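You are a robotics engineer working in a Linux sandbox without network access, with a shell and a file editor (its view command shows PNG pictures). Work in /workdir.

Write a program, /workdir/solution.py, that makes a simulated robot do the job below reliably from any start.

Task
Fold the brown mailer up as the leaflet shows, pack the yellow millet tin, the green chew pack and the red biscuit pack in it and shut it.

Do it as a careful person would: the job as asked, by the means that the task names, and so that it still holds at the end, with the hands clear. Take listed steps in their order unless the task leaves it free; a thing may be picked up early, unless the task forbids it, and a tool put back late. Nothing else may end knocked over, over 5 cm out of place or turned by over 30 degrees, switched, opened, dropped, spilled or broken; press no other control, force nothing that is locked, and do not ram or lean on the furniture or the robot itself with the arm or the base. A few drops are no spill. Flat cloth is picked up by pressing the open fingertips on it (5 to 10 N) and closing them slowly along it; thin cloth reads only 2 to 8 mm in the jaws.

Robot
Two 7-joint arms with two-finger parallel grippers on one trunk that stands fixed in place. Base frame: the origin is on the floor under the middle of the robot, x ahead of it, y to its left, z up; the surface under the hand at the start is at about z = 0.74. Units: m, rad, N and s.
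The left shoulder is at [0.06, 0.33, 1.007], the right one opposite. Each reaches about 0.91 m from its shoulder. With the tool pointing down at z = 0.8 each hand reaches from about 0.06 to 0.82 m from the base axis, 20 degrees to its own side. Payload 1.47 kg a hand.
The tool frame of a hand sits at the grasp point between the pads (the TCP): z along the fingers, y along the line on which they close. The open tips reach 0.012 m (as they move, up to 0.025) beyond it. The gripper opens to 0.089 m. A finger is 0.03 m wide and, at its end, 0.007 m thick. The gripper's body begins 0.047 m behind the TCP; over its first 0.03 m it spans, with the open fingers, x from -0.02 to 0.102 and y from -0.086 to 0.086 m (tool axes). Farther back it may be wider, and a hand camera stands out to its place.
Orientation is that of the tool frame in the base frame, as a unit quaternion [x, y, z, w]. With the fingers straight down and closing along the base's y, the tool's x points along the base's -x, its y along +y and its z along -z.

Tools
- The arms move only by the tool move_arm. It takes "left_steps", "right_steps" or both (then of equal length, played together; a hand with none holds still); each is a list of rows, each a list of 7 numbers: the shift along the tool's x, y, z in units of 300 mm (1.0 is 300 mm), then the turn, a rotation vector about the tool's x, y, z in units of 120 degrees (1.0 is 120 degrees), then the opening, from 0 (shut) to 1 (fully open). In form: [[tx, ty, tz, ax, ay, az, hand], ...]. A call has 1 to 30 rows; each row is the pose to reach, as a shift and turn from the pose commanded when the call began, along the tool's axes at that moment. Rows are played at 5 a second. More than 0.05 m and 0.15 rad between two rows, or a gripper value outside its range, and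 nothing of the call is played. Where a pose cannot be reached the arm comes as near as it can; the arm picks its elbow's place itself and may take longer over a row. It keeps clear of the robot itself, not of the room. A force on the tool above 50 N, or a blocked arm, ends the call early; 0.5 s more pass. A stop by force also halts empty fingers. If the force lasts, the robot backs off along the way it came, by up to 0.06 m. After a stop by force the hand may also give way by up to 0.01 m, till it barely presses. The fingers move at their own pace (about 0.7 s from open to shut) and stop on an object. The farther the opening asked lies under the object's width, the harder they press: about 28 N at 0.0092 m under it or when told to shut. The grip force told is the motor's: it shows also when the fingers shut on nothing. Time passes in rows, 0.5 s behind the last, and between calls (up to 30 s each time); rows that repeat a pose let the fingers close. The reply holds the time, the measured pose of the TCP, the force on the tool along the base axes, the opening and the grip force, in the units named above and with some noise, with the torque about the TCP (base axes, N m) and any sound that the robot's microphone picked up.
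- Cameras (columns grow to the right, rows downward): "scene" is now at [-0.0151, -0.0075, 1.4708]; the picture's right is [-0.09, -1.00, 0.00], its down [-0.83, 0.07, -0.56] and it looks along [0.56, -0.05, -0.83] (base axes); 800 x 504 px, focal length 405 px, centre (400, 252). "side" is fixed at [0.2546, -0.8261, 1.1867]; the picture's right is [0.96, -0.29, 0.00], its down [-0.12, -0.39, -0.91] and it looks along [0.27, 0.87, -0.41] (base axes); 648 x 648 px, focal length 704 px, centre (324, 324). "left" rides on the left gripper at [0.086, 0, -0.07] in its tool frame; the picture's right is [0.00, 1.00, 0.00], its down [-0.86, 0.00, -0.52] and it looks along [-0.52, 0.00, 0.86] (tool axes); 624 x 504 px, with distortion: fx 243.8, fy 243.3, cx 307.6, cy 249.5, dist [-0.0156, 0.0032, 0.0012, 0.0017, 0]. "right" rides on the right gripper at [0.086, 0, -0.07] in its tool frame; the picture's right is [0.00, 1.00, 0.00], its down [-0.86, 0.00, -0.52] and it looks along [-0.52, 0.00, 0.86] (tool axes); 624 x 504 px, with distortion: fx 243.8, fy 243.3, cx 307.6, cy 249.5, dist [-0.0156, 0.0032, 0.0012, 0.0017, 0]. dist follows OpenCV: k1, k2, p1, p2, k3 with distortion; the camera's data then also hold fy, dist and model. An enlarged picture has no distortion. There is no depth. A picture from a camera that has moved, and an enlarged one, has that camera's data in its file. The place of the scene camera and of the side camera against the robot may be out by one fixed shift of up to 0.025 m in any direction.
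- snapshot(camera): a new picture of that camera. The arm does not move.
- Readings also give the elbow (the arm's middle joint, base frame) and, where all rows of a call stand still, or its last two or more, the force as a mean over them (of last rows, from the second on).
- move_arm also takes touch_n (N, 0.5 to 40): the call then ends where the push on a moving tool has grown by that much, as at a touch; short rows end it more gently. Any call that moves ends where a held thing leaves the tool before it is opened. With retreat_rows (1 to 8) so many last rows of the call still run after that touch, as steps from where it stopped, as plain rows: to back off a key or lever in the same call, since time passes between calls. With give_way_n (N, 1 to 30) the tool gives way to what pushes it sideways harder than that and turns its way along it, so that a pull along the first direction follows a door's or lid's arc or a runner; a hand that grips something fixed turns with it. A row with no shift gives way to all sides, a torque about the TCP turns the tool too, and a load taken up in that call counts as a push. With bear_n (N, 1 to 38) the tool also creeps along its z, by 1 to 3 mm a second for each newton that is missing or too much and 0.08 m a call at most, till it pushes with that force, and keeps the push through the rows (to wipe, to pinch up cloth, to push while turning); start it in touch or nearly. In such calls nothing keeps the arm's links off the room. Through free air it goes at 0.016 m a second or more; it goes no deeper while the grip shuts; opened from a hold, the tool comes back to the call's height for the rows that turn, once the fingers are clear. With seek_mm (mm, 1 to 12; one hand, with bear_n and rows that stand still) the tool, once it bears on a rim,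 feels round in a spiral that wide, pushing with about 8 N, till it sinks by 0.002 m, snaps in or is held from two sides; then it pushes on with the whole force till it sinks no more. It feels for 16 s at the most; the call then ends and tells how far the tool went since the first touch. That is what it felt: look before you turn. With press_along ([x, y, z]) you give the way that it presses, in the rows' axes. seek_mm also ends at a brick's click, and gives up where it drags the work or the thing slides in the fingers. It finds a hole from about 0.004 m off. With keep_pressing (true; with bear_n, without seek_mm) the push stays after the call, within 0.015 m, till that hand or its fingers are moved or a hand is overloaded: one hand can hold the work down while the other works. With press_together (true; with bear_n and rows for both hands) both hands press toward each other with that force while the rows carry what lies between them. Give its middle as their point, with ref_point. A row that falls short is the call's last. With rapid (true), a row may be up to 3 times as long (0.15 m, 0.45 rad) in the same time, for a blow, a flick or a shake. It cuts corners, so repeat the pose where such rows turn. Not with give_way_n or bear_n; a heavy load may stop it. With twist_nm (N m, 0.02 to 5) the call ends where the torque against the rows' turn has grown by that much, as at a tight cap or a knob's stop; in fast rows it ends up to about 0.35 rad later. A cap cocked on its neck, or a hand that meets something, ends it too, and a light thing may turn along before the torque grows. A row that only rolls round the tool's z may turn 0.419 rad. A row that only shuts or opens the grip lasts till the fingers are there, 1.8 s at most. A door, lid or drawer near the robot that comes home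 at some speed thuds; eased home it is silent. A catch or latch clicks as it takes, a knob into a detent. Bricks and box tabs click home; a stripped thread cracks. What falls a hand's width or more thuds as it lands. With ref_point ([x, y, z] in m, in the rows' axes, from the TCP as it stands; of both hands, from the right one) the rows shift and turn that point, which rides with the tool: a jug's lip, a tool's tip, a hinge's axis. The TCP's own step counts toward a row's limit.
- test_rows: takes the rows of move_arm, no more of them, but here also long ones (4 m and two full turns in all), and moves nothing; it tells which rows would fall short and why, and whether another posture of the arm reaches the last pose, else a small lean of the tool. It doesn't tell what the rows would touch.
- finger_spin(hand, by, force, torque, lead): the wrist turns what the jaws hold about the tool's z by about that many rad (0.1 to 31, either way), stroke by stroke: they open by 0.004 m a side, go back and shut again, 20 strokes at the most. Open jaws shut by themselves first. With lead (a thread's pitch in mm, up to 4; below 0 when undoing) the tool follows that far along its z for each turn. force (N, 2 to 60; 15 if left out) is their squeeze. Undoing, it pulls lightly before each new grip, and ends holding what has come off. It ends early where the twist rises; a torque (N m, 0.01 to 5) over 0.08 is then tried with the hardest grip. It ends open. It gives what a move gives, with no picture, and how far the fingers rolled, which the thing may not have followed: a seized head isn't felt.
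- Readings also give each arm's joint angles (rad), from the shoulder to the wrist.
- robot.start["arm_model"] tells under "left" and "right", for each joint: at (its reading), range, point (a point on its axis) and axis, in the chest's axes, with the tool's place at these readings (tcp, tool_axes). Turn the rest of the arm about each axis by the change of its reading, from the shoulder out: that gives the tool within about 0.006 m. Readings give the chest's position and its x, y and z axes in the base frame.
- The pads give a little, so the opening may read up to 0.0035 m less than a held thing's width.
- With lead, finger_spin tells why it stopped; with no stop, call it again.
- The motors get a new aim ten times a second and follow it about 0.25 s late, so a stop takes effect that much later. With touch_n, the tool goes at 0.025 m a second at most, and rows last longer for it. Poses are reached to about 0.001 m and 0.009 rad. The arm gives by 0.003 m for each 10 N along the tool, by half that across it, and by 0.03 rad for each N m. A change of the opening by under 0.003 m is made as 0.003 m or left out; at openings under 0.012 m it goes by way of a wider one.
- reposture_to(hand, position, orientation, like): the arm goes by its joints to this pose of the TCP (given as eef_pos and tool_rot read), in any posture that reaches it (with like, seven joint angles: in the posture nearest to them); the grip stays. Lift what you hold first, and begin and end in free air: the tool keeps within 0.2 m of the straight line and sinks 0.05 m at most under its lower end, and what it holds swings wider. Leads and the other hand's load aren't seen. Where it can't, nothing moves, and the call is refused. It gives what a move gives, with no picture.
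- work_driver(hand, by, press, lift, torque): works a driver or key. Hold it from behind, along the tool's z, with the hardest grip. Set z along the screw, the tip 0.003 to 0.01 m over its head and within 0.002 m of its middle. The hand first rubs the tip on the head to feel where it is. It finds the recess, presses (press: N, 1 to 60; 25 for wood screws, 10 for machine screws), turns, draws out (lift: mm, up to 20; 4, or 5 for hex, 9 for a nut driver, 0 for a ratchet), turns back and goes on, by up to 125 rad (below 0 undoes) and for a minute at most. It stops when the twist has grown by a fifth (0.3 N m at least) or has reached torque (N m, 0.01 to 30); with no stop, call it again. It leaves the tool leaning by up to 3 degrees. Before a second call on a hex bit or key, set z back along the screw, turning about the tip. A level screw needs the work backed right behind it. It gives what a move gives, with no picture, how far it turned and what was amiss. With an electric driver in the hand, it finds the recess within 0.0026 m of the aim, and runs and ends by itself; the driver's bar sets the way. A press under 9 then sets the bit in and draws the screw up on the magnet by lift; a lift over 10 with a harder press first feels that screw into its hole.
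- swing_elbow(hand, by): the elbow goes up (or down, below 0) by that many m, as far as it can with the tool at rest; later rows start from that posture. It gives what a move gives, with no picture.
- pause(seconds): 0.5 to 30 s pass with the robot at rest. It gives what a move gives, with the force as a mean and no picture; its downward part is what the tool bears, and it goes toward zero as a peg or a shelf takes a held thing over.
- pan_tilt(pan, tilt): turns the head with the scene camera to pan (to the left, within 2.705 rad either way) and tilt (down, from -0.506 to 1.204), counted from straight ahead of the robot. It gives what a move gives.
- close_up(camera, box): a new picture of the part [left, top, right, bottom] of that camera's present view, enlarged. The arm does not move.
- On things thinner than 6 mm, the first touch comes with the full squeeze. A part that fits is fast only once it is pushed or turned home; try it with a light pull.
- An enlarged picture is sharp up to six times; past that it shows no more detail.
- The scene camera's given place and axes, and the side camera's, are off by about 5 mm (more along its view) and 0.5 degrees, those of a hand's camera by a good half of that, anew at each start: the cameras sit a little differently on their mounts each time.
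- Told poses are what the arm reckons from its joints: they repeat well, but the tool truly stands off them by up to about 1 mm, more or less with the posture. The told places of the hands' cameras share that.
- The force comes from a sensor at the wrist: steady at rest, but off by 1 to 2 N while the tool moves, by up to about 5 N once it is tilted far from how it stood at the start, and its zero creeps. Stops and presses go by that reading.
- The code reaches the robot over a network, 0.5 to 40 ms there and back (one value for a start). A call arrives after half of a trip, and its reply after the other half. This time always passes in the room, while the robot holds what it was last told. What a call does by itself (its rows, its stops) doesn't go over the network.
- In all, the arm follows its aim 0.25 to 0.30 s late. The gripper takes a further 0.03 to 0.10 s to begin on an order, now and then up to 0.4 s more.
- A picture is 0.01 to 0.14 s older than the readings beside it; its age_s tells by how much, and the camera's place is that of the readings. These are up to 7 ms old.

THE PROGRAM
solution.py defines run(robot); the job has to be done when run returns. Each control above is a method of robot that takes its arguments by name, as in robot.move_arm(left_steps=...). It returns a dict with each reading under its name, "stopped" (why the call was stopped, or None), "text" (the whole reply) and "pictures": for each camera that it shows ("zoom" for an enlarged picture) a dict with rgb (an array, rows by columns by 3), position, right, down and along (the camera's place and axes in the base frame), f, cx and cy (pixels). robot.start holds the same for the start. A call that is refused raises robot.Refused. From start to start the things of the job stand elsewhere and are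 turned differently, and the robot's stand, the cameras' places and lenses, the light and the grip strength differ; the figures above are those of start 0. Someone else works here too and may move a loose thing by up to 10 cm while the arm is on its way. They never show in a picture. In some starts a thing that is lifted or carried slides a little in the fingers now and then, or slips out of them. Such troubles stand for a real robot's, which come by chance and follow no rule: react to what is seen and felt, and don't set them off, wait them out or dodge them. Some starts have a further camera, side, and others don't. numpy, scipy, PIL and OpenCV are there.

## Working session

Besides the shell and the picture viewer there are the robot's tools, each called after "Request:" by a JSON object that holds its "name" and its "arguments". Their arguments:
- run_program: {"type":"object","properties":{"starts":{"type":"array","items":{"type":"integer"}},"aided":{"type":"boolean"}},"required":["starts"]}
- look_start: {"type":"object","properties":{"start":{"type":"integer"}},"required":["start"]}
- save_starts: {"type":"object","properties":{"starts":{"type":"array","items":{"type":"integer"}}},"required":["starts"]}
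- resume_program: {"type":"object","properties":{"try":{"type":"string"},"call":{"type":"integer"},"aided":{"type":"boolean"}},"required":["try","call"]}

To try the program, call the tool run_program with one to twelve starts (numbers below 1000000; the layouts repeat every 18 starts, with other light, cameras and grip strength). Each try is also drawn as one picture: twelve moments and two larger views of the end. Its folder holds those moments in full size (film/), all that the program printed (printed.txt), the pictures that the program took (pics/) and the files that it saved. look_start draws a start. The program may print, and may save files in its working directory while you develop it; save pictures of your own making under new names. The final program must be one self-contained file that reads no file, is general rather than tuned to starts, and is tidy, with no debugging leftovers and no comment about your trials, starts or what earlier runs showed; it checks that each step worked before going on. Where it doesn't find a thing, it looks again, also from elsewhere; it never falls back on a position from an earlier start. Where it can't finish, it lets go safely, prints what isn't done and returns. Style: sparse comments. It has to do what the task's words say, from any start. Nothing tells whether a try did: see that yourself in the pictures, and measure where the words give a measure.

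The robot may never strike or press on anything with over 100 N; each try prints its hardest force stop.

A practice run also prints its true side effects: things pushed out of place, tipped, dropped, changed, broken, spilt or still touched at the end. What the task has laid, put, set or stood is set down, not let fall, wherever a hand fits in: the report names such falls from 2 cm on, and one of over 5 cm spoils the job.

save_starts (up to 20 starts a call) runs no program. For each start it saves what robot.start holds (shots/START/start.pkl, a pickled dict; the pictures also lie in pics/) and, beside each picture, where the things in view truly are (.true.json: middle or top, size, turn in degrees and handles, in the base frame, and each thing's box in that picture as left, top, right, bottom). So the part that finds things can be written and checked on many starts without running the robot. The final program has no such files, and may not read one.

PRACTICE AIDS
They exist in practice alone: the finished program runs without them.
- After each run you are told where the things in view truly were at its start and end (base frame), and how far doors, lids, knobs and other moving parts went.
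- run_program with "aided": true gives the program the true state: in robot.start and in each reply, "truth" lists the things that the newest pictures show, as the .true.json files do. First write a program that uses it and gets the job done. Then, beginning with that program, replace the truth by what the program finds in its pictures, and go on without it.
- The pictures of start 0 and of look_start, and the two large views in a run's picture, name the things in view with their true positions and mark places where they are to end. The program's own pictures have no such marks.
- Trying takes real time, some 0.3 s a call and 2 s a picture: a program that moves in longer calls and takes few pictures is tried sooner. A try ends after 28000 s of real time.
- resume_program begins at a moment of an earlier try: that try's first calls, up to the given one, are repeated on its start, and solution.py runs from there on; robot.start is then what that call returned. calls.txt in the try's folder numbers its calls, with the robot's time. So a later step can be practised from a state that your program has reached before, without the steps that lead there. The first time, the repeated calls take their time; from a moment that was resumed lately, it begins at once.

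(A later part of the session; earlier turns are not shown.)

View /workdir/pics/ends083.png

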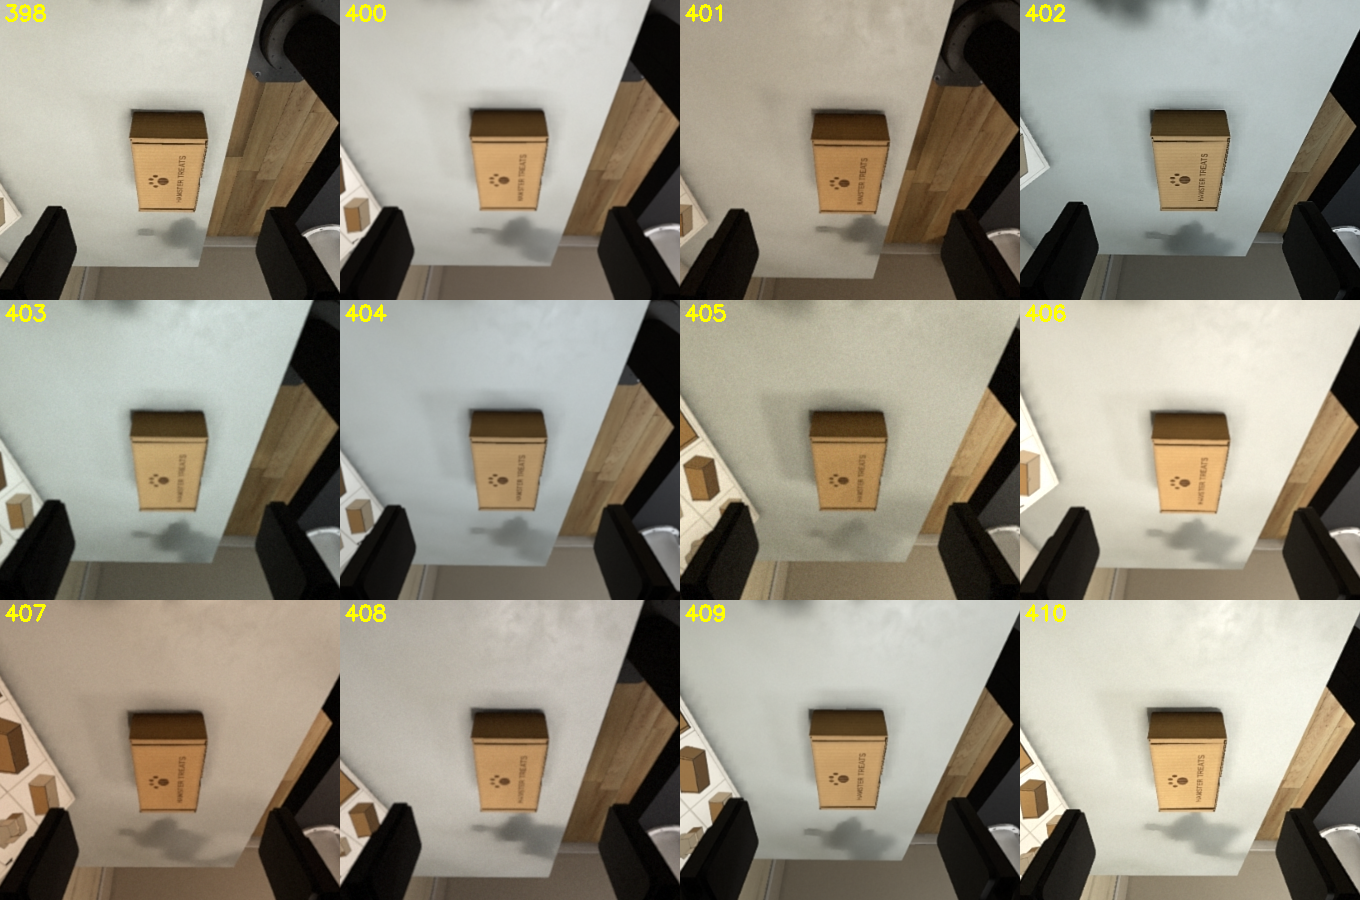

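Request:
{"name": "run_program", "arguments": {"starts": [411,412,413,414,415,417,531,642,753,864]}}

```text
start 411: the program ran to its end; ended at 787 s after 419 calls; force stops 0; side effects: none; picture: runs/084_start411/film.png
truly, at the start (base frame, m): brown mailer middle [0.422, -0.068, 0.741], turned -81.0 degrees; yellow millet tin middle [0.531, 0.177, 0.748], turned -142.0 degrees; brown mailer inside top [0.426, -0.067, 0.743], turned -81.0 degrees; green chew pack middle [0.317, -0.425, 0.748], turned 71.0 degrees; red biscuit pack middle [0.643, -0.36, 0.748], turned -33.0 degrees; brown mailer left back ear middle [0.49, 0.065, 0.741], turned to 0.0 degrees (shut 90.0, open 0.0); brown mailer left outer wall middle [0.401, 0.062, 0.741], turned to -0.0 degrees (shut 90.0, open 0.0); brown mailer left wall top middle [0.395, 0.098, 0.741], turned to 0.0 degrees (shut 90.0, open 0.0); brown mailer left inner wall middle [0.389, 0.133, 0.741], turned to 0.0 degrees (shut 90.0, open 0.0); brown mailer left lid wing middle [0.579, 0.071, 0.741], turned to 0.0 degrees (shut 90.0, open 0.0); brown mailer back wall middle [0.511, -0.053, 0.741], turned to -0.0 degrees (shut 90.0, open 0.0); brown mailer left front ear middle [0.316, 0.036, 0.741], turned to -0.0 degrees (shut 90.0, open 0.0); brown mailer lid middle [0.597, -0.039, 0.741], turned to -0.0 degrees (shut 90.0, open 0.0); brown mailer front wall middle [0.334, -0.083, 0.741], turned to 0.0 degrees (shut 90.0, open 0.0); brown mailer right front ear middle [0.355, -0.201, 0.741], turned to -0.0 degrees (shut 90.0, open 0.0); brown mailer right inner wall middle [0.456, -0.269, 0.741], turned to 0.0 degrees (shut 90.0, open 0.0)
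truly, at the end (base frame, m): brown mailer middle [0.5, 0.0, 0.741], turned -90.0 degrees; yellow millet tin middle [0.506, 0.052, 0.751], turned 43.0 degrees; brown mailer inside top [0.504, 0.0, 0.743], turned -90.0 degrees; green chew pack middle [0.498, -0.061, 0.751], turned 179.0 degrees; red biscuit pack middle [0.498, -0.008, 0.751], turned 179.0 degrees; brown mailer right wall top middle [0.5, -0.095, 0.807], turned to 90.4 degrees (shut 90.0, open 0.0); brown mailer left wall top middle [0.501, 0.095, 0.808], turned to 87.0 degrees (shut 90.0, open 0.0); brown mailer right front ear middle [0.468, -0.095, 0.773], turned to 89.5 degrees (shut 90.0, open 0.0); brown mailer right outer wall middle [0.5, -0.098, 0.775], turned to 89.6 degrees (shut 90.0, open 0.0); brown mailer right lid wing middle [0.5, -0.087, 0.783], turned to 89.4 degrees (shut 90.0, open 0.0); brown mailer right inner wall middle [0.5, -0.091, 0.775], turned to 89.0 degrees (shut 90.0, open 0.0); brown mailer left front ear middle [0.469, 0.096, 0.773], turned to 89.5 degrees (shut 90.0, open 0.0); brown mailer left outer wall middle [0.501, 0.099, 0.775], turned to 89.6 degrees (shut 90.0, open 0.0); brown mailer right back ear middle [0.53, -0.095, 0.773], turned to 89.5 degrees (shut 90.0, open 0.0); brown mailer left lid wing middle [0.501, 0.087, 0.783], turned to 89.9 degrees (shut 90.0, open 0.0); brown mailer left inner wall middle [0.501, 0.092, 0.775], turned to 92.3 degrees (shut 90.0, open 0.0)
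truly, parts that move: brown mailer left back ear turns from 90 (shut) to 0 (open) degrees: 0 at the start, -7.9 to 157.4 on the way, 89.5 at the end; brown mailer left outer wall turns from 90 (shut) to 0 (open) degrees: -0 at the start, -0.1 to 90.4 on the way, 89.6 at the end; brown mailer left wall top turns from 90 (shut) to 0 (open) degrees: 0 at the start, -0.6 to 88.4 on the way, 87 at the end; brown mailer left inner wall turns from 90 (shut) to 0 (open) degrees: 0 at the start, 0 to 109.4 on the way, 92.3 at the end; brown mailer left lid wing turns from 90 (shut) to 0 (open) degrees: 0 at the start, -0.4 to 172 on the way, 89.9 at the end; brown mailer back wall turns from 90 (shut) to 0 (open) degrees: -0 at the start, -0 to 140.9 on the way, 91.1 at the end; brown mailer left front ear turns from 90 (shut) to 0 (open) degrees: -0 at the start, -15.5 to 166.5 on the way, 89.5 at the end; brown mailer lid turns from 90 (shut) to 0 (open) degrees: -0 at the start, -3.8 to 89.2 on the way, 89.2 at the end
The mailer is folded, packed and shut.

start 412: the program ran to its end; ended at 866 s after 456 calls; force stops 0; side effects: none; picture: runs/084_start412/film.png
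truly, at the start (base frame, m): brown mailer middle [0.572, 0.004, 0.741], turned -102.0 degrees; yellow millet tin middle [0.634, 0.356, 0.748], turned -116.0 degrees; brown mailer inside top [0.576, 0.003, 0.743], turned -102.0 degrees; green chew pack middle [0.595, -0.295, 0.748], turned -119.0 degrees; red biscuit pack middle [0.776, -0.224, 0.748], turned 151.0 degrees; brown mailer right front ear middle [0.461, -0.095, 0.741], turned to -0.0 degrees (shut 90.0, open 0.0); brown mailer right inner wall middle [0.53, -0.195, 0.741], turned to 0.0 degrees (shut 90.0, open 0.0); brown mailer right wall top middle [0.537, -0.16, 0.741], turned to 0.0 degrees (shut 90.0, open 0.0); brown mailer right outer wall middle [0.545, -0.125, 0.741], turned to -0.0 degrees (shut 90.0, open 0.0); brown mailer left front ear middle [0.511, 0.14, 0.741], turned to -0.0 degrees (shut 90.0, open 0.0); brown mailer front wall middle [0.485, 0.022, 0.741], turned to 0.0 degrees (shut 90.0, open 0.0); brown mailer right back ear middle [0.634, -0.132, 0.741], turned to 0.0 degrees (shut 90.0, open 0.0); brown mailer left outer wall middle [0.6, 0.132, 0.741], turned to -0.0 degrees (shut 90.0, open 0.0); brown mailer left wall top middle [0.607, 0.168, 0.741], turned to 0.0 degrees (shut 90.0, open 0.0); brown mailer left inner wall middle [0.615, 0.203, 0.741], turned to 0.0 degrees (shut 90.0, open 0.0); brown mailer back wall middle [0.66, -0.015, 0.741], turned to -0.0 degrees (shut 90.0, open 0.0)
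truly, at the end (base frame, m): brown mailer middle [0.515, 0.001, 0.741], turned -90.0 degrees; yellow millet tin middle [0.51, 0.053, 0.751], turned 61.0 degrees; brown mailer inside top [0.519, 0.001, 0.743], turned -90.0 degrees; green chew pack middle [0.51, -0.063, 0.751], turned 0.0 degrees; red biscuit pack middle [0.509, -0.008, 0.751], turned 0.0 degrees; brown mailer right lid wing middle [0.513, -0.086, 0.823], turned to 89.9 degrees (shut 90.0, open 0.0); brown mailer left lid wing middle [0.511, 0.088, 0.823], turned to 89.6 degrees (shut 90.0, open 0.0); brown mailer right wall top middle [0.516, -0.094, 0.807], turned to 91.0 degrees (shut 90.0, open 0.0); brown mailer left wall top middle [0.514, 0.096, 0.808], turned to 90.3 degrees (shut 90.0, open 0.0); brown mailer right front ear middle [0.485, -0.094, 0.773], turned to 89.5 degrees (shut 90.0, open 0.0); brown mailer right outer wall middle [0.516, -0.097, 0.775], turned to 89.6 degrees (shut 90.0, open 0.0); brown mailer right inner wall middle [0.516, -0.09, 0.775], turned to 88.4 degrees (shut 90.0, open 0.0); brown mailer left front ear middle [0.484, 0.096, 0.773], turned to 89.5 degrees (shut 90.0, open 0.0); brown mailer left outer wall middle [0.514, 0.1, 0.775], turned to 89.6 degrees (shut 90.0, open 0.0); brown mailer tuck flap middle [0.456, 0.001, 0.869], turned to 52.1 degrees (shut 90.0, open 0.0); brown mailer left inner wall middle [0.514, 0.093, 0.775], turned to 89.1 degrees (shut 90.0, open 0.0)
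truly, parts that move: brown mailer right front ear turns from 90 (shut) to 0 (open) degrees: -0 at the start, -14 to 166.9 on the way, 89.5 at the end; brown mailer right inner wall turns from 90 (shut) to 0 (open) degrees: 0 at the start, -0.1 to 107 on the way, 88.4 at the end; brown mailer right wall top turns from 90 (shut) to 0 (open) degrees: 0 at the start, 0 to 99.3 on the way, 91 at the end; brown mailer right outer wall turns from 90 (shut) to 0 (open) degrees: -0 at the start, -0 to 90.4 on the way, 89.6 at the end; brown mailer left front ear turns from 90 (shut) to 0 (open) degrees: -0 at the start, -14 to 169.6 on the way, 89.5 at the end; brown mailer front wall turns from 90 (shut) to 0 (open) degrees: 0 at the start, 0 to 143.9 on the way, 90.9 at the end; brown mailer right back ear turns from 90 (shut) to 0 (open) degrees: 0 at the start, -11.4 to 160.1 on the way, 89.5 at the end; brown mailer left outer wall turns from 90 (shut) to 0 (open) degrees: -0 at the start, -0.1 to 90.4 on the way, 89.6 at the end
shutting the lid: the flap has missed the box
shutting the lid: the flap has missed the box
shutting the lid: the flap has missed the box
shutting the lid: the flap has missed the box
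Stopped, as shutting the lid does not work. Not done: shutting the lid.

start 413: the program ran to its end; ended at 809 s after 429 calls; force stops 0; side effects: none; picture: runs/084_start413/film.png
truly, at the start (base frame, m): brown mailer middle [0.478, 0.013, 0.741], turned -70.0 degrees; yellow millet tin middle [0.515, 0.312, 0.748], turned 160.0 degrees; brown mailer inside top [0.482, 0.015, 0.743], turned -70.0 degrees; green chew pack middle [0.419, -0.412, 0.748], turned -164.0 degrees; red biscuit pack middle [0.619, -0.319, 0.748], turned 104.0 degrees; brown mailer right front ear middle [0.437, -0.13, 0.741], turned to -0.0 degrees (shut 90.0, open 0.0); brown mailer right inner wall middle [0.549, -0.177, 0.741], turned to 0.0 degrees (shut 90.0, open 0.0); brown mailer right wall top middle [0.537, -0.144, 0.741], turned to 0.0 degrees (shut 90.0, open 0.0); brown mailer right outer wall middle [0.524, -0.11, 0.741], turned to -0.0 degrees (shut 90.0, open 0.0); brown mailer left front ear middle [0.354, 0.095, 0.741], turned to -0.0 degrees (shut 90.0, open 0.0); brown mailer left outer wall middle [0.433, 0.137, 0.741], turned to -0.0 degrees (shut 90.0, open 0.0); brown mailer front wall middle [0.395, -0.018, 0.741], turned to 0.0 degrees (shut 90.0, open 0.0); brown mailer left wall top middle [0.42, 0.171, 0.741], turned to 0.0 degrees (shut 90.0, open 0.0); brown mailer left inner wall middle [0.408, 0.204, 0.741], turned to 0.0 degrees (shut 90.0, open 0.0); brown mailer left back ear middle [0.519, 0.157, 0.741], turned to 0.0 degrees (shut 90.0, open 0.0); brown mailer right back ear middle [0.603, -0.068, 0.741], turned to 0.0 degrees (shut 90.0, open 0.0)
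truly, at the end (base frame, m): brown mailer middle [0.508, 0.0, 0.741], turned -90.0 degrees; yellow millet tin middle [0.508, 0.054, 0.751], turned -20.0 degrees; brown mailer inside top [0.512, 0.0, 0.743], turned -90.0 degrees; green chew pack middle [0.505, -0.063, 0.751], turned 0.0 degrees; red biscuit pack middle [0.504, -0.01, 0.751], turned 180.0 degrees; brown mailer right wall top middle [0.508, -0.095, 0.808], turned to 90.2 degrees (shut 90.0, open 0.0); brown mailer left wall top middle [0.508, 0.095, 0.808], turned to 88.4 degrees (shut 90.0, open 0.0); brown mailer right front ear middle [0.476, -0.095, 0.773], turned to 89.5 degrees (shut 90.0, open 0.0); brown mailer right outer wall middle [0.508, -0.099, 0.775], turned to 89.6 degrees (shut 90.0, open 0.0); brown mailer right lid wing middle [0.508, -0.087, 0.783], turned to 89.9 degrees (shut 90.0, open 0.0); brown mailer right inner wall middle [0.508, -0.092, 0.775], turned to 89.1 degrees (shut 90.0, open 0.0); brown mailer left front ear middle [0.476, 0.095, 0.773], turned to 89.5 degrees (shut 90.0, open 0.0); brown mailer left outer wall middle [0.508, 0.098, 0.775], turned to 89.6 degrees (shut 90.0, open 0.0); brown mailer left lid wing middle [0.508, 0.087, 0.783], turned to 89.9 degrees (shut 90.0, open 0.0); brown mailer right back ear middle [0.539, -0.095, 0.773], turned to 89.5 degrees (shut 90.0, open 0.0); brown mailer left inner wall middle [0.508, 0.091, 0.775], turned to 91.0 degrees (shut 90.0, open 0.0)
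truly, parts that move: brown mailer right front ear turns from 90 (shut) to 0 (open) degrees: -0 at the start, -12.5 to 167.9 on the way, 89.5 at the end; brown mailer right inner wall turns from 90 (shut) to 0 (open) degrees: 0 at the start, -0.1 to 106.4 on the way, 89.1 at the end; brown mailer right wall top turns from 90 (shut) to 0 (open) degrees: 0 at the start, 0 to 99.3 on the way, 90.2 at the end; brown mailer right outer wall turns from 90 (shut) to 0 (open) degrees: -0 at the start, -0 to 90.4 on the way, 89.6 at the end; brown mailer left front ear turns from 90 (shut) to 0 (open) degrees: -0 at the start, -12.5 to 167.5 on the way, 89.5 at the end; brown mailer left outer wall turns from 90 (shut) to 0 (open) degrees: -0 at the start, -0 to 90.4 on the way, 89.6 at the end; brown mailer front wall turns from 90 (shut) to 0 (open) degrees: 0 at the start, 0 to 143.3 on the way, 89.2 at the end; brown mailer left wall top turns from 90 (shut) to 0 (open) degrees: 0 at the start, -0.6 to 92.1 on the way, 88.4 at the end
making room: stopped in row 5 (right hand): the held thing left the tool; the commanded pose is now the measured one
The mailer is folded, packed and shut.

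start 414: the program ran to its end; ended at 830 s after 422 calls; force stops 0; side effects: none; picture: runs/084_start414/film.png
truly, at the start (base frame, m): brown mailer middle [0.453, -0.07, 0.741], turned -69.0 degrees; yellow millet tin middle [0.6, 0.274, 0.748], turned 97.0 degrees; brown mailer inside top [0.457, -0.068, 0.743], turned -69.0 degrees; green chew pack middle [0.386, -0.354, 0.748], turned 30.0 degrees; red biscuit pack middle [0.571, -0.404, 0.748], turned -151.0 degrees; brown mailer left back ear middle [0.493, 0.074, 0.741], turned to 0.0 degrees (shut 90.0, open 0.0); brown mailer left wall top middle [0.393, 0.087, 0.741], turned to 0.0 degrees (shut 90.0, open 0.0); brown mailer left outer wall middle [0.406, 0.053, 0.741], turned to -0.0 degrees (shut 90.0, open 0.0); brown mailer left inner wall middle [0.38, 0.12, 0.741], turned to 0.0 degrees (shut 90.0, open 0.0); brown mailer right inner wall middle [0.527, -0.26, 0.741], turned to 0.0 degrees (shut 90.0, open 0.0); brown mailer left lid wing middle [0.579, 0.098, 0.741], turned to 0.0 degrees (shut 90.0, open 0.0); brown mailer right wall top middle [0.514, -0.226, 0.741], turned to 0.0 degrees (shut 90.0, open 0.0); brown mailer right front ear middle [0.414, -0.213, 0.741], turned to -0.0 degrees (shut 90.0, open 0.0); brown mailer right outer wall middle [0.501, -0.192, 0.741], turned to -0.0 degrees (shut 90.0, open 0.0); brown mailer left front ear middle [0.328, 0.011, 0.741], turned to -0.0 degrees (shut 90.0, open 0.0); brown mailer back wall middle [0.537, -0.037, 0.741], turned to -0.0 degrees (shut 90.0, open 0.0)
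truly, at the end (base frame, m): brown mailer middle [0.507, 0.0, 0.741], turned -90.0 degrees; yellow millet tin middle [0.506, 0.052, 0.751], turned -100.0 degrees; brown mailer inside top [0.511, 0.0, 0.743], turned -90.0 degrees; green chew pack middle [0.502, -0.06, 0.751], turned 179.0 degrees; red biscuit pack middle [0.504, -0.009, 0.751], turned -1.0 degrees; brown mailer right wall top middle [0.507, -0.095, 0.808], turned to 90.0 degrees (shut 90.0, open 0.0); brown mailer left wall top middle [0.507, 0.095, 0.808], turned to 87.6 degrees (shut 90.0, open 0.0); brown mailer right front ear middle [0.475, -0.095, 0.773], turned to 89.5 degrees (shut 90.0, open 0.0); brown mailer right outer wall middle [0.507, -0.098, 0.775], turned to 89.6 degrees (shut 90.0, open 0.0); brown mailer right lid wing middle [0.507, -0.087, 0.783], turned to 90.1 degrees (shut 90.0, open 0.0); brown mailer right inner wall middle [0.507, -0.091, 0.775], turned to 89.4 degrees (shut 90.0, open 0.0); brown mailer left front ear middle [0.475, 0.095, 0.773], turned to 89.5 degrees (shut 90.0, open 0.0); brown mailer left outer wall middle [0.507, 0.099, 0.775], turned to 89.6 degrees (shut 90.0, open 0.0); brown mailer left lid wing middle [0.507, 0.087, 0.783], turned to 90.2 degrees (shut 90.0, open 0.0); brown mailer right back ear middle [0.537, -0.095, 0.773], turned to 89.5 degrees (shut 90.0, open 0.0); brown mailer left inner wall middle [0.507, 0.092, 0.775], turned to 91.8 degrees (shut 90.0, open 0.0)
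truly, parts that move: brown mailer left back ear turns from 90 (shut) to 0 (open) degrees: 0 at the start, -12.8 to 160.8 on the way, 89.5 at the end; brown mailer left wall top turns from 90 (shut) to 0 (open) degrees: 0 at the start, -0.6 to 91 on the way, 87.6 at the end; brown mailer left outer wall turns from 90 (shut) to 0 (open) degrees: -0 at the start, -0 to 90.4 on the way, 89.6 at the end; brown mailer left inner wall turns from 90 (shut) to 0 (open) degrees: 0 at the start, 0 to 109.7 on the way, 91.8 at the end; brown mailer right inner wall turns from 90 (shut) to 0 (open) degrees: 0 at the start, -0.1 to 107.7 on the way, 89.4 at the end; brown mailer left lid wing turns from 90 (shut) to 0 (open) degrees: 0 at the start, -0.3 to 172 on the way, 90.2 at the end; brown mailer right wall top turns from 90 (shut) to 0 (open) degrees: 0 at the start, 0 to 99.4 on the way, 90 at the end; brown mailer right front ear turns from 90 (shut) to 0 (open) degrees: -0 at the start, -9.1 to 167.3 on the way, 89.5 at the end
The mailer is folded, packed and shut.

start 415: the program ran to its end; ended at 841 s after 442 calls; force stops 0; side effects: none; picture: runs/084_start415/film.png
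truly, at the start (base frame, m): brown mailer middle [0.512, -0.081, 0.741], turned -59.0 degrees; yellow millet tin middle [0.528, 0.185, 0.748], turned 78.0 degrees; brown mailer inside top [0.516, -0.079, 0.743], turned -59.0 degrees; green chew pack middle [0.645, -0.358, 0.748], turned 148.0 degrees; red biscuit pack middle [0.742, -0.332, 0.748], turned -37.0 degrees; brown mailer right front ear middle [0.498, -0.229, 0.741], turned to -0.0 degrees (shut 90.0, open 0.0); brown mailer left inner wall middle [0.408, 0.094, 0.741], turned to 0.0 degrees (shut 90.0, open 0.0); brown mailer right inner wall middle [0.617, -0.256, 0.741], turned to 0.0 degrees (shut 90.0, open 0.0); brown mailer left wall top middle [0.426, 0.063, 0.741], turned to 0.0 degrees (shut 90.0, open 0.0); brown mailer right wall top middle [0.598, -0.225, 0.741], turned to 0.0 degrees (shut 90.0, open 0.0); brown mailer left outer wall middle [0.445, 0.032, 0.741], turned to -0.0 degrees (shut 90.0, open 0.0); brown mailer right outer wall middle [0.58, -0.194, 0.741], turned to -0.0 degrees (shut 90.0, open 0.0); brown mailer left back ear middle [0.527, 0.067, 0.741], turned to 0.0 degrees (shut 90.0, open 0.0); brown mailer left front ear middle [0.375, -0.023, 0.741], turned to -0.0 degrees (shut 90.0, open 0.0); brown mailer left lid wing middle [0.608, 0.106, 0.741], turned to 0.0 degrees (shut 90.0, open 0.0); brown mailer right back ear middle [0.65, -0.139, 0.741], turned to 0.0 degrees (shut 90.0, open 0.0)
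truly, at the end (base frame, m): brown mailer middle [0.507, 0.003, 0.741], turned -90.0 degrees; yellow millet tin middle [0.509, 0.055, 0.751], turned -100.0 degrees; brown mailer inside top [0.511, 0.003, 0.743], turned -90.0 degrees; green chew pack middle [0.505, -0.059, 0.751], turned -1.0 degrees; red biscuit pack middle [0.505, -0.007, 0.751], turned 180.0 degrees; brown mailer right wall top middle [0.507, -0.092, 0.807], turned to 90.5 degrees (shut 90.0, open 0.0); brown mailer left wall top middle [0.506, 0.098, 0.808], turned to 87.0 degrees (shut 90.0, open 0.0); brown mailer right front ear middle [0.476, -0.092, 0.773], turned to 89.5 degrees (shut 90.0, open 0.0); brown mailer right outer wall middle [0.507, -0.095, 0.775], turned to 89.6 degrees (shut 90.0, open 0.0); brown mailer right lid wing middle [0.508, -0.084, 0.783], turned to 89.9 degrees (shut 90.0, open 0.0); brown mailer right inner wall middle [0.507, -0.088, 0.775], turned to 88.9 degrees (shut 90.0, open 0.0); brown mailer left front ear middle [0.475, 0.098, 0.773], turned to 89.5 degrees (shut 90.0, open 0.0); brown mailer left outer wall middle [0.506, 0.102, 0.775], turned to 89.6 degrees (shut 90.0, open 0.0); brown mailer left lid wing middle [0.507, 0.09, 0.783], turned to 90.0 degrees (shut 90.0, open 0.0); brown mailer left inner wall middle [0.506, 0.094, 0.775], turned to 92.3 degrees (shut 90.0, open 0.0); brown mailer right back ear middle [0.538, -0.092, 0.773], turned to 89.5 degrees (shut 90.0, open 0.0)
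truly, parts that move: brown mailer right front ear turns from 90 (shut) to 0 (open) degrees: -0 at the start, -13.3 to 170.4 on the way, 89.5 at the end; brown mailer left inner wall turns from 90 (shut) to 0 (open) degrees: 0 at the start, 0 to 110.1 on the way, 92.3 at the end; brown mailer right inner wall turns from 90 (shut) to 0 (open) degrees: 0 at the start, 0 to 109.3 on the way, 88.9 at the end; brown mailer left wall top turns from 90 (shut) to 0 (open) degrees: 0 at the start, -0.6 to 88.8 on the way, 87 at the end; brown mailer right wall top turns from 90 (shut) to 0 (open) degrees: 0 at the start, 0 to 99.2 on the way, 90.5 at the end; brown mailer left outer wall turns from 90 (shut) to 0 (open) degrees: -0 at the start, -0 to 90.4 on the way, 89.6 at the end; brown mailer right outer wall turns from 90 (shut) to 0 (open) degrees: -0 at the start, -0 to 90.4 on the way, 89.6 at the end; brown mailer left back ear turns from 90 (shut) to 0 (open) degrees: 0 at the start, -13.6 to 158.3 on the way, 89.5 at the end
The mailer is folded, packed and shut.

start 417: the program ran to its end; ended at 834 s after 449 calls; force stops 0; side effects: none; picture: runs/084_start417/film.png
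truly, at the start (base frame, m): brown mailer middle [0.443, 0.041, 0.741], turned -84.0 degrees; yellow millet tin middle [0.595, 0.308, 0.748], turned -132.0 degrees; brown mailer inside top [0.447, 0.041, 0.743], turned -84.0 degrees; green chew pack middle [0.476, -0.309, 0.748], turned 0.0 degrees; red biscuit pack middle [0.684, -0.163, 0.748], turned -49.0 degrees; brown mailer right inner wall middle [0.465, -0.162, 0.741], turned to 0.0 degrees (shut 90.0, open 0.0); brown mailer right wall top middle [0.461, -0.126, 0.741], turned to 0.0 degrees (shut 90.0, open 0.0); brown mailer left inner wall middle [0.421, 0.243, 0.741], turned to 0.0 degrees (shut 90.0, open 0.0); brown mailer left wall top middle [0.425, 0.207, 0.741], turned to 0.0 degrees (shut 90.0, open 0.0); brown mailer right outer wall middle [0.457, -0.09, 0.741], turned to -0.0 degrees (shut 90.0, open 0.0); brown mailer left back ear middle [0.517, 0.17, 0.741], turned to 0.0 degrees (shut 90.0, open 0.0); brown mailer left outer wall middle [0.429, 0.171, 0.741], turned to -0.0 degrees (shut 90.0, open 0.0); brown mailer right front ear middle [0.368, -0.088, 0.741], turned to -0.0 degrees (shut 90.0, open 0.0); brown mailer right back ear middle [0.544, -0.069, 0.741], turned to 0.0 degrees (shut 90.0, open 0.0); brown mailer left lid wing middle [0.607, 0.171, 0.741], turned to 0.0 degrees (shut 90.0, open 0.0); brown mailer left front ear middle [0.342, 0.15, 0.741], turned to -0.0 degrees (shut 90.0, open 0.0)
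truly, at the end (base frame, m): brown mailer middle [0.509, 0.0, 0.741], turned -89.0 degrees; yellow millet tin middle [0.509, 0.056, 0.751], turned 41.0 degrees; brown mailer inside top [0.513, 0.0, 0.743], turned -89.0 degrees; green chew pack middle [0.511, -0.064, 0.751], turned -178.0 degrees; red biscuit pack middle [0.51, -0.01, 0.751], turned -179.0 degrees; brown mailer right wall top middle [0.511, -0.096, 0.808], turned to 90.2 degrees (shut 90.0, open 0.0); brown mailer left wall top middle [0.508, 0.095, 0.807], turned to 90.6 degrees (shut 90.0, open 0.0); brown mailer right front ear middle [0.479, -0.096, 0.773], turned to 89.5 degrees (shut 90.0, open 0.0); brown mailer right outer wall middle [0.511, -0.099, 0.775], turned to 89.6 degrees (shut 90.0, open 0.0); brown mailer right lid wing middle [0.511, -0.087, 0.782], turned to 89.9 degrees (shut 90.0, open 0.0); brown mailer right inner wall middle [0.511, -0.092, 0.775], turned to 89.1 degrees (shut 90.0, open 0.0); brown mailer left front ear middle [0.476, 0.094, 0.773], turned to 89.5 degrees (shut 90.0, open 0.0); brown mailer left outer wall middle [0.508, 0.098, 0.775], turned to 89.6 degrees (shut 90.0, open 0.0); brown mailer left lid wing middle [0.509, 0.087, 0.782], turned to 89.1 degrees (shut 90.0, open 0.0); brown mailer right back ear middle [0.541, -0.095, 0.773], turned to 89.5 degrees (shut 90.0, open 0.0); brown mailer left inner wall middle [0.508, 0.091, 0.775], turned to 88.8 degrees (shut 90.0, open 0.0)
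truly, parts that move: brown mailer right inner wall turns from 90 (shut) to 0 (open) degrees: 0 at the start, -0.1 to 109.1 on the way, 89.1 at the end; brown mailer right wall top turns from 90 (shut) to 0 (open) degrees: 0 at the start, 0 to 99.4 on the way, 90.2 at the end; brown mailer left inner wall turns from 90 (shut) to 0 (open) degrees: 0 at the start, 0 to 110.1 on the way, 88.8 at the end; brown mailer left wall top turns from 90 (shut) to 0 (open) degrees: 0 at the start, -0.6 to 96.4 on the way, 90.6 at the end; brown mailer right outer wall turns from 90 (shut) to 0 (open) degrees: -0 at the start, -0 to 90.4 on the way, 89.6 at the end; brown mailer left back ear turns from 90 (shut) to 0 (open) degrees: 0 at the start, -12 to 160 on the way, 89.5 at the end; brown mailer left outer wall turns from 90 (shut) to 0 (open) degrees: -0 at the start, -0.1 to 90.4 on the way, 89.6 at the end; brown mailer right front ear turns from 90 (shut) to 0 (open) degrees: -0 at the start, -8.3 to 166.4 on the way, 89.5 at the end
The mailer is folded, packed and shut.

start 531: the program ran to its end; ended at 874 s after 449 calls; force stops 0; side effects: none; picture: runs/084_start531/film.png
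truly, at the start (base frame, m): brown mailer middle [0.621, -0.06, 0.741], turned 107.0 degrees; yellow millet tin middle [0.528, 0.264, 0.748], turned -130.0 degrees; brown mailer inside top [0.617, -0.062, 0.743], turned 107.0 degrees; green chew pack middle [0.514, -0.427, 0.748], turned -33.0 degrees; red biscuit pack middle [0.63, -0.379, 0.748], turned 61.0 degrees; brown mailer left lid wing middle [0.485, -0.22, 0.741], turned to 0.0 degrees (shut 90.0, open 0.0); brown mailer tuck flap middle [0.371, -0.138, 0.741], turned to -0.0 degrees (shut 90.0, open 0.0); brown mailer lid middle [0.452, -0.113, 0.741], turned to -0.0 degrees (shut 90.0, open 0.0); brown mailer right lid wing middle [0.418, -0.007, 0.741], turned to 0.0 degrees (shut 90.0, open 0.0); brown mailer left back ear middle [0.573, -0.201, 0.741], turned to 0.0 degrees (shut 90.0, open 0.0); brown mailer right back ear middle [0.501, 0.028, 0.741], turned to 0.0 degrees (shut 90.0, open 0.0); brown mailer back wall middle [0.536, -0.087, 0.741], turned to -0.0 degrees (shut 90.0, open 0.0); brown mailer right inner wall middle [0.561, 0.134, 0.741], turned to 0.0 degrees (shut 90.0, open 0.0); brown mailer right wall top middle [0.571, 0.1, 0.741], turned to 0.0 degrees (shut 90.0, open 0.0); brown mailer right outer wall middle [0.582, 0.065, 0.741], turned to -0.0 degrees (shut 90.0, open 0.0); brown mailer left outer wall middle [0.66, -0.186, 0.741], turned to -0.0 degrees (shut 90.0, open 0.0)
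truly, at the end (base frame, m): brown mailer middle [0.507, 0.001, 0.741], turned -90.0 degrees; yellow millet tin middle [0.515, 0.054, 0.751], turned 45.0 degrees; brown mailer inside top [0.511, 0.001, 0.743], turned -90.0 degrees; green chew pack middle [0.502, -0.058, 0.751], turned 178.0 degrees; red biscuit pack middle [0.502, -0.006, 0.751], turned 179.0 degrees; brown mailer right wall top middle [0.508, -0.094, 0.808], turned to 90.4 degrees (shut 90.0, open 0.0); brown mailer left wall top middle [0.507, 0.096, 0.808], turned to 89.6 degrees (shut 90.0, open 0.0); brown mailer right front ear middle [0.476, -0.094, 0.773], turned to 89.5 degrees (shut 90.0, open 0.0); brown mailer right outer wall middle [0.508, -0.098, 0.775], turned to 89.6 degrees (shut 90.0, open 0.0); brown mailer right lid wing middle [0.508, -0.086, 0.783], turned to 90.1 degrees (shut 90.0, open 0.0); brown mailer right inner wall middle [0.508, -0.09, 0.775], turned to 89.0 degrees (shut 90.0, open 0.0); brown mailer left front ear middle [0.475, 0.096, 0.773], turned to 89.5 degrees (shut 90.0, open 0.0); brown mailer left outer wall middle [0.507, 0.099, 0.775], turned to 89.6 degrees (shut 90.0, open 0.0); brown mailer left lid wing middle [0.508, 0.088, 0.783], turned to 89.3 degrees (shut 90.0, open 0.0); brown mailer right back ear middle [0.539, -0.094, 0.773], turned to 89.5 degrees (shut 90.0, open 0.0); brown mailer left inner wall middle [0.507, 0.092, 0.775], turned to 89.8 degrees (shut 90.0, open 0.0)
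truly, parts that move: brown mailer left lid wing turns from 90 (shut) to 0 (open) degrees: 0 at the start, -0.1 to 171.8 on the way, 89.3 at the end; brown mailer tuck flap turns from 90 (shut) to 0 (open) degrees: -0 at the start, -0 to 115.2 on the way, 90.2 at the end; brown mailer lid turns from 90 (shut) to 0 (open) degrees: -0 at the start, -4.4 to 89.4 on the way, 89.4 at the end; brown mailer right lid wing turns from 90 (shut) to 0 (open) degrees: 0 at the start, -1.4 to 172 on the way, 90.1 at the end; brown mailer left back ear turns from 90 (shut) to 0 (open) degrees: 0 at the start, -13.6 to 160.9 on the way, 89.5 at the end; brown mailer right back ear turns from 90 (shut) to 0 (open) degrees: 0 at the start, -13.6 to 158.5 on the way, 89.5 at the end; brown mailer back wall turns from 90 (shut) to 0 (open) degrees: -0 at the start, -0 to 143.4 on the way, 91.1 at the end; brown mailer right inner wall turns from 90 (shut) to 0 (open) degrees: 0 at the start, -0.1 to 109.5 on the way, 89 at the end
The mailer is folded, packed and shut.

start 642: the program ran to its end; ended at 860 s after 460 calls; force stops 0; side effects: none; picture: runs/084_start642/film.png
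truly, at the start (base frame, m): brown mailer middle [0.462, 0.098, 0.741], turned -92.0 degrees; yellow millet tin middle [0.645, 0.335, 0.748], turned 94.0 degrees; brown mailer inside top [0.466, 0.097, 0.743], turned -92.0 degrees; green chew pack middle [0.524, -0.31, 0.748], turned -95.0 degrees; red biscuit pack middle [0.674, -0.142, 0.748], turned -121.0 degrees; brown mailer right inner wall middle [0.454, -0.106, 0.741], turned to 0.0 degrees (shut 90.0, open 0.0); brown mailer left wall top middle [0.469, 0.265, 0.741], turned to 0.0 degrees (shut 90.0, open 0.0); brown mailer left outer wall middle [0.467, 0.229, 0.741], turned to -0.0 degrees (shut 90.0, open 0.0); brown mailer left inner wall middle [0.47, 0.301, 0.741], turned to 0.0 degrees (shut 90.0, open 0.0); brown mailer right wall top middle [0.455, -0.07, 0.741], turned to 0.0 degrees (shut 90.0, open 0.0); brown mailer left front ear middle [0.379, 0.221, 0.741], turned to -0.0 degrees (shut 90.0, open 0.0); brown mailer right outer wall middle [0.457, -0.034, 0.741], turned to -0.0 degrees (shut 90.0, open 0.0); brown mailer left back ear middle [0.555, 0.214, 0.741], turned to 0.0 degrees (shut 90.0, open 0.0); brown mailer right front ear middle [0.369, -0.019, 0.741], turned to -0.0 degrees (shut 90.0, open 0.0); brown mailer front wall middle [0.373, 0.101, 0.741], turned to 0.0 degrees (shut 90.0, open 0.0); brown mailer right back ear middle [0.545, -0.026, 0.741], turned to 0.0 degrees (shut 90.0, open 0.0)
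truly, at the end (base frame, m): brown mailer middle [0.511, 0.0, 0.741], turned -90.0 degrees; yellow millet tin middle [0.509, 0.052, 0.751], turned -99.0 degrees; brown mailer inside top [0.515, 0.0, 0.743], turned -90.0 degrees; green chew pack middle [0.509, -0.059, 0.751], turned 179.0 degrees; red biscuit pack middle [0.511, -0.008, 0.751], turned -1.0 degrees; brown mailer right wall top middle [0.511, -0.095, 0.808], turned to 90.3 degrees (shut 90.0, open 0.0); brown mailer left wall top middle [0.512, 0.095, 0.808], turned to 88.5 degrees (shut 90.0, open 0.0); brown mailer right front ear middle [0.479, -0.095, 0.773], turned to 89.5 degrees (shut 90.0, open 0.0); brown mailer right outer wall middle [0.511, -0.099, 0.775], turned to 89.6 degrees (shut 90.0, open 0.0); brown mailer right lid wing middle [0.511, -0.087, 0.782], turned to 90.1 degrees (shut 90.0, open 0.0); brown mailer right inner wall middle [0.511, -0.092, 0.775], turned to 89.1 degrees (shut 90.0, open 0.0); brown mailer left front ear middle [0.48, 0.095, 0.773], turned to 89.5 degrees (shut 90.0, open 0.0); brown mailer left outer wall middle [0.512, 0.098, 0.775], turned to 89.6 degrees (shut 90.0, open 0.0); brown mailer left lid wing middle [0.512, 0.087, 0.782], turned to 89.8 degrees (shut 90.0, open 0.0); brown mailer right back ear middle [0.541, -0.095, 0.773], turned to 89.5 degrees (shut 90.0, open 0.0); brown mailer left inner wall middle [0.512, 0.091, 0.775], turned to 90.9 degrees (shut 90.0, open 0.0)
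truly, parts that move: brown mailer right inner wall turns from 90 (shut) to 0 (open) degrees: 0 at the start, -0.1 to 109.1 on the way, 89.1 at the end; brown mailer left wall top turns from 90 (shut) to 0 (open) degrees: 0 at the start, -0.7 to 92.7 on the way, 88.5 at the end; brown mailer left outer wall turns from 90 (shut) to 0 (open) degrees: -0 at the start, -0 to 90.4 on the way, 89.6 at the end; brown mailer left inner wall turns from 90 (shut) to 0 (open) degrees: 0 at the start, 0 to 109.7 on the way, 90.9 at the end; brown mailer right wall top turns from 90 (shut) to 0 (open) degrees: 0 at the start, 0 to 99.3 on the way, 90.3 at the end; brown mailer left front ear turns from 90 (shut) to 0 (open) degrees: -0 at the start, -16.2 to 168.4 on the way, 89.5 at the end; brown mailer right outer wall turns from 90 (shut) to 0 (open) degrees: -0 at the start, -0.1 to 90.4 on the way, 89.6 at the end; brown mailer left back ear turns from 90 (shut) to 0 (open) degrees: 0 at the start, -14.1 to 159.2 on the way, 89.5 at the end
packing the green chew pack: stopped in row 13 (right hand): the held thing left the tool; the commanded pose is now the measured one
The mailer is folded, packed and shut.

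start 753: the program ran to its end; ended at 829 s after 443 calls; force stops 0; side effects: none; picture: runs/084_start753/film.png
truly, at the start (base frame, m): brown mailer middle [0.422, -0.068, 0.741], turned -81.0 degrees; yellow millet tin middle [0.531, 0.177, 0.748], turned -142.0 degrees; brown mailer inside top [0.426, -0.067, 0.743], turned -81.0 degrees; green chew pack middle [0.317, -0.425, 0.748], turned 71.0 degrees; red biscuit pack middle [0.643, -0.36, 0.748], turned -33.0 degrees; brown mailer left back ear middle [0.49, 0.065, 0.741], turned to 0.0 degrees (shut 90.0, open 0.0); brown mailer left outer wall middle [0.401, 0.062, 0.741], turned to -0.0 degrees (shut 90.0, open 0.0); brown mailer back wall middle [0.511, -0.053, 0.741], turned to -0.0 degrees (shut 90.0, open 0.0); brown mailer left wall top middle [0.395, 0.098, 0.741], turned to 0.0 degrees (shut 90.0, open 0.0); brown mailer left lid wing middle [0.579, 0.071, 0.741], turned to 0.0 degrees (shut 90.0, open 0.0); brown mailer left inner wall middle [0.389, 0.133, 0.741], turned to 0.0 degrees (shut 90.0, open 0.0); brown mailer lid middle [0.597, -0.039, 0.741], turned to -0.0 degrees (shut 90.0, open 0.0); brown mailer left front ear middle [0.316, 0.036, 0.741], turned to -0.0 degrees (shut 90.0, open 0.0); brown mailer front wall middle [0.334, -0.083, 0.741], turned to 0.0 degrees (shut 90.0, open 0.0); brown mailer right back ear middle [0.529, -0.172, 0.741], turned to 0.0 degrees (shut 90.0, open 0.0); brown mailer right outer wall middle [0.444, -0.198, 0.741], turned to -0.0 degrees (shut 90.0, open 0.0)
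truly, at the end (base frame, m): brown mailer middle [0.5, -0.003, 0.741], turned -90.0 degrees; yellow millet tin middle [0.501, 0.049, 0.751], turned 35.0 degrees; brown mailer inside top [0.504, -0.003, 0.743], turned -90.0 degrees; green chew pack middle [0.496, -0.065, 0.751], turned 180.0 degrees; red biscuit pack middle [0.499, -0.014, 0.751], turned -180.0 degrees; brown mailer right wall top middle [0.501, -0.098, 0.808], turned to 89.7 degrees (shut 90.0, open 0.0); brown mailer left wall top middle [0.5, 0.092, 0.807], turned to 90.6 degrees (shut 90.0, open 0.0); brown mailer right front ear middle [0.469, -0.098, 0.773], turned to 89.5 degrees (shut 90.0, open 0.0); brown mailer right outer wall middle [0.501, -0.102, 0.775], turned to 89.6 degrees (shut 90.0, open 0.0); brown mailer right lid wing middle [0.501, -0.09, 0.783], turned to 90.1 degrees (shut 90.0, open 0.0); brown mailer right inner wall middle [0.501, -0.094, 0.775], turned to 89.6 degrees (shut 90.0, open 0.0); brown mailer right back ear middle [0.531, -0.098, 0.773], turned to 89.5 degrees (shut 90.0, open 0.0); brown mailer left front ear middle [0.468, 0.092, 0.773], turned to 89.5 degrees (shut 90.0, open 0.0); brown mailer left lid wing middle [0.5, 0.084, 0.783], turned to 89.0 degrees (shut 90.0, open 0.0); brown mailer left outer wall middle [0.5, 0.096, 0.775], turned to 89.6 degrees (shut 90.0, open 0.0); brown mailer left inner wall middle [0.5, 0.088, 0.775], turned to 88.8 degrees (shut 90.0, open 0.0)
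truly, parts that move: brown mailer left back ear turns from 90 (shut) to 0 (open) degrees: 0 at the start, -12.5 to 159.5 on the way, 89.5 at the end; brown mailer left outer wall turns from 90 (shut) to 0 (open) degrees: -0 at the start, -0 to 90.4 on the way, 89.6 at the end; brown mailer back wall turns from 90 (shut) to 0 (open) degrees: -0 at the start, -0 to 143 on the way, 91.2 at the end; brown mailer left wall top turns from 90 (shut) to 0 (open) degrees: 0 at the start, -0.6 to 98.1 on the way, 90.6 at the end; brown mailer left lid wing turns from 90 (shut) to 0 (open) degrees: 0 at the start, 0 to 169.9 on the way, 89 at the end; brown mailer left inner wall turns from 90 (shut) to 0 (open) degrees: 0 at the start, 0 to 107.5 on the way, 88.8 at the end; brown mailer lid turns from 90 (shut) to 0 (open) degrees: -0 at the start, -4.8 to 88.5 on the way, 88.5 at the end; brown mailer left front ear turns from 90 (shut) to 0 (open) degrees: -0 at the start, -15.6 to 170.5 on the way, 89.5 at the end
packing the green chew pack: stopped in row 8 (right hand): the held thing left the tool; the commanded pose is now the measured one
packing the red biscuit pack: stopped in row 7 (right hand): the held thing left the tool; the commanded pose is now the measured one
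The mailer is folded, packed and shut.

start 864: the program ran to its end; ended at 830 s after 445 calls; force stops 0; side effects: none; picture: runs/084_start864/film.png
truly, at the start (base frame, m): brown mailer middle [0.453, -0.07, 0.741], turned -69.0 degrees; yellow millet tin middle [0.6, 0.274, 0.748], turned 97.0 degrees; brown mailer inside top [0.457, -0.068, 0.743], turned -69.0 degrees; green chew pack middle [0.386, -0.354, 0.748], turned 30.0 degrees; red biscuit pack middle [0.571, -0.404, 0.748], turned -151.0 degrees; brown mailer left back ear middle [0.493, 0.074, 0.741], turned to 0.0 degrees (shut 90.0, open 0.0); brown mailer left outer wall middle [0.406, 0.053, 0.741], turned to -0.0 degrees (shut 90.0, open 0.0); brown mailer left wall top middle [0.393, 0.087, 0.741], turned to 0.0 degrees (shut 90.0, open 0.0); brown mailer left inner wall middle [0.38, 0.12, 0.741], turned to 0.0 degrees (shut 90.0, open 0.0); brown mailer left lid wing middle [0.579, 0.098, 0.741], turned to 0.0 degrees (shut 90.0, open 0.0); brown mailer back wall middle [0.537, -0.037, 0.741], turned to -0.0 degrees (shut 90.0, open 0.0); brown mailer right front ear middle [0.414, -0.213, 0.741], turned to -0.0 degrees (shut 90.0, open 0.0); brown mailer left front ear middle [0.328, 0.011, 0.741], turned to -0.0 degrees (shut 90.0, open 0.0); brown mailer right inner wall middle [0.527, -0.26, 0.741], turned to 0.0 degrees (shut 90.0, open 0.0); brown mailer right wall top middle [0.514, -0.226, 0.741], turned to 0.0 degrees (shut 90.0, open 0.0); brown mailer right outer wall middle [0.501, -0.192, 0.741], turned to -0.0 degrees (shut 90.0, open 0.0)
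truly, at the end (base frame, m): brown mailer middle [0.508, 0.0, 0.741], turned -91.0 degrees; yellow millet tin middle [0.509, 0.052, 0.751], turned -81.0 degrees; brown mailer inside top [0.512, 0.0, 0.743], turned -91.0 degrees; green chew pack middle [0.504, -0.062, 0.751], turned 179.0 degrees; red biscuit pack middle [0.506, -0.007, 0.751], turned 178.0 degrees; brown mailer right wall top middle [0.507, -0.095, 0.807], turned to 91.0 degrees (shut 90.0, open 0.0); brown mailer left wall top middle [0.509, 0.096, 0.808], turned to 88.9 degrees (shut 90.0, open 0.0); brown mailer right front ear middle [0.476, -0.094, 0.773], turned to 89.5 degrees (shut 90.0, open 0.0); brown mailer right outer wall middle [0.507, -0.098, 0.775], turned to 89.6 degrees (shut 90.0, open 0.0); brown mailer right lid wing middle [0.508, -0.086, 0.783], turned to 92.3 degrees (shut 90.0, open 0.0); brown mailer right inner wall middle [0.507, -0.091, 0.775], turned to 88.4 degrees (shut 90.0, open 0.0); brown mailer left front ear middle [0.477, 0.096, 0.773], turned to 89.5 degrees (shut 90.0, open 0.0); brown mailer left lid wing middle [0.509, 0.088, 0.783], turned to 89.9 degrees (shut 90.0, open 0.0); brown mailer left outer wall middle [0.509, 0.099, 0.775], turned to 89.6 degrees (shut 90.0, open 0.0); brown mailer right back ear middle [0.538, -0.095, 0.773], turned to 89.5 degrees (shut 90.0, open 0.0); brown mailer left inner wall middle [0.509, 0.092, 0.775], turned to 90.5 degrees (shut 90.0, open 0.0)
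truly, parts that move: brown mailer left back ear turns from 90 (shut) to 0 (open) degrees: 0 at the start, -13 to 159.6 on the way, 89.5 at the end; brown mailer left outer wall turns from 90 (shut) to 0 (open) degrees: -0 at the start, -0.1 to 90.4 on the way, 89.6 at the end; brown mailer left wall top turns from 90 (shut) to 0 (open) degrees: 0 at the start, -0.5 to 91 on the way, 88.9 at the end; brown mailer left inner wall turns from 90 (shut) to 0 (open) degrees: 0 at the start, 0 to 109.4 on the way, 90.5 at the end; brown mailer left lid wing turns from 90 (shut) to 0 (open) degrees: 0 at the start, -0.7 to 172 on the way, 89.9 at the end; brown mailer back wall turns from 90 (shut) to 0 (open) degrees: -0 at the start, -0 to 143.2 on the way, 91.1 at the end; brown mailer right front ear turns from 90 (shut) to 0 (open) degrees: -0 at the start, -14.5 to 168.3 on the way, 89.5 at the end; brown mailer left front ear turns from 90 (shut) to 0 (open) degrees: -0 at the start, -14.5 to 167.3 on the way, 89.5 at the end
creasing the long walls: out of reach
packing the red biscuit pack: stopped in row 1 (right hand): the held thing left the tool; the commanded pose is now the measured one
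The mailer is folded, packed and shut.
```

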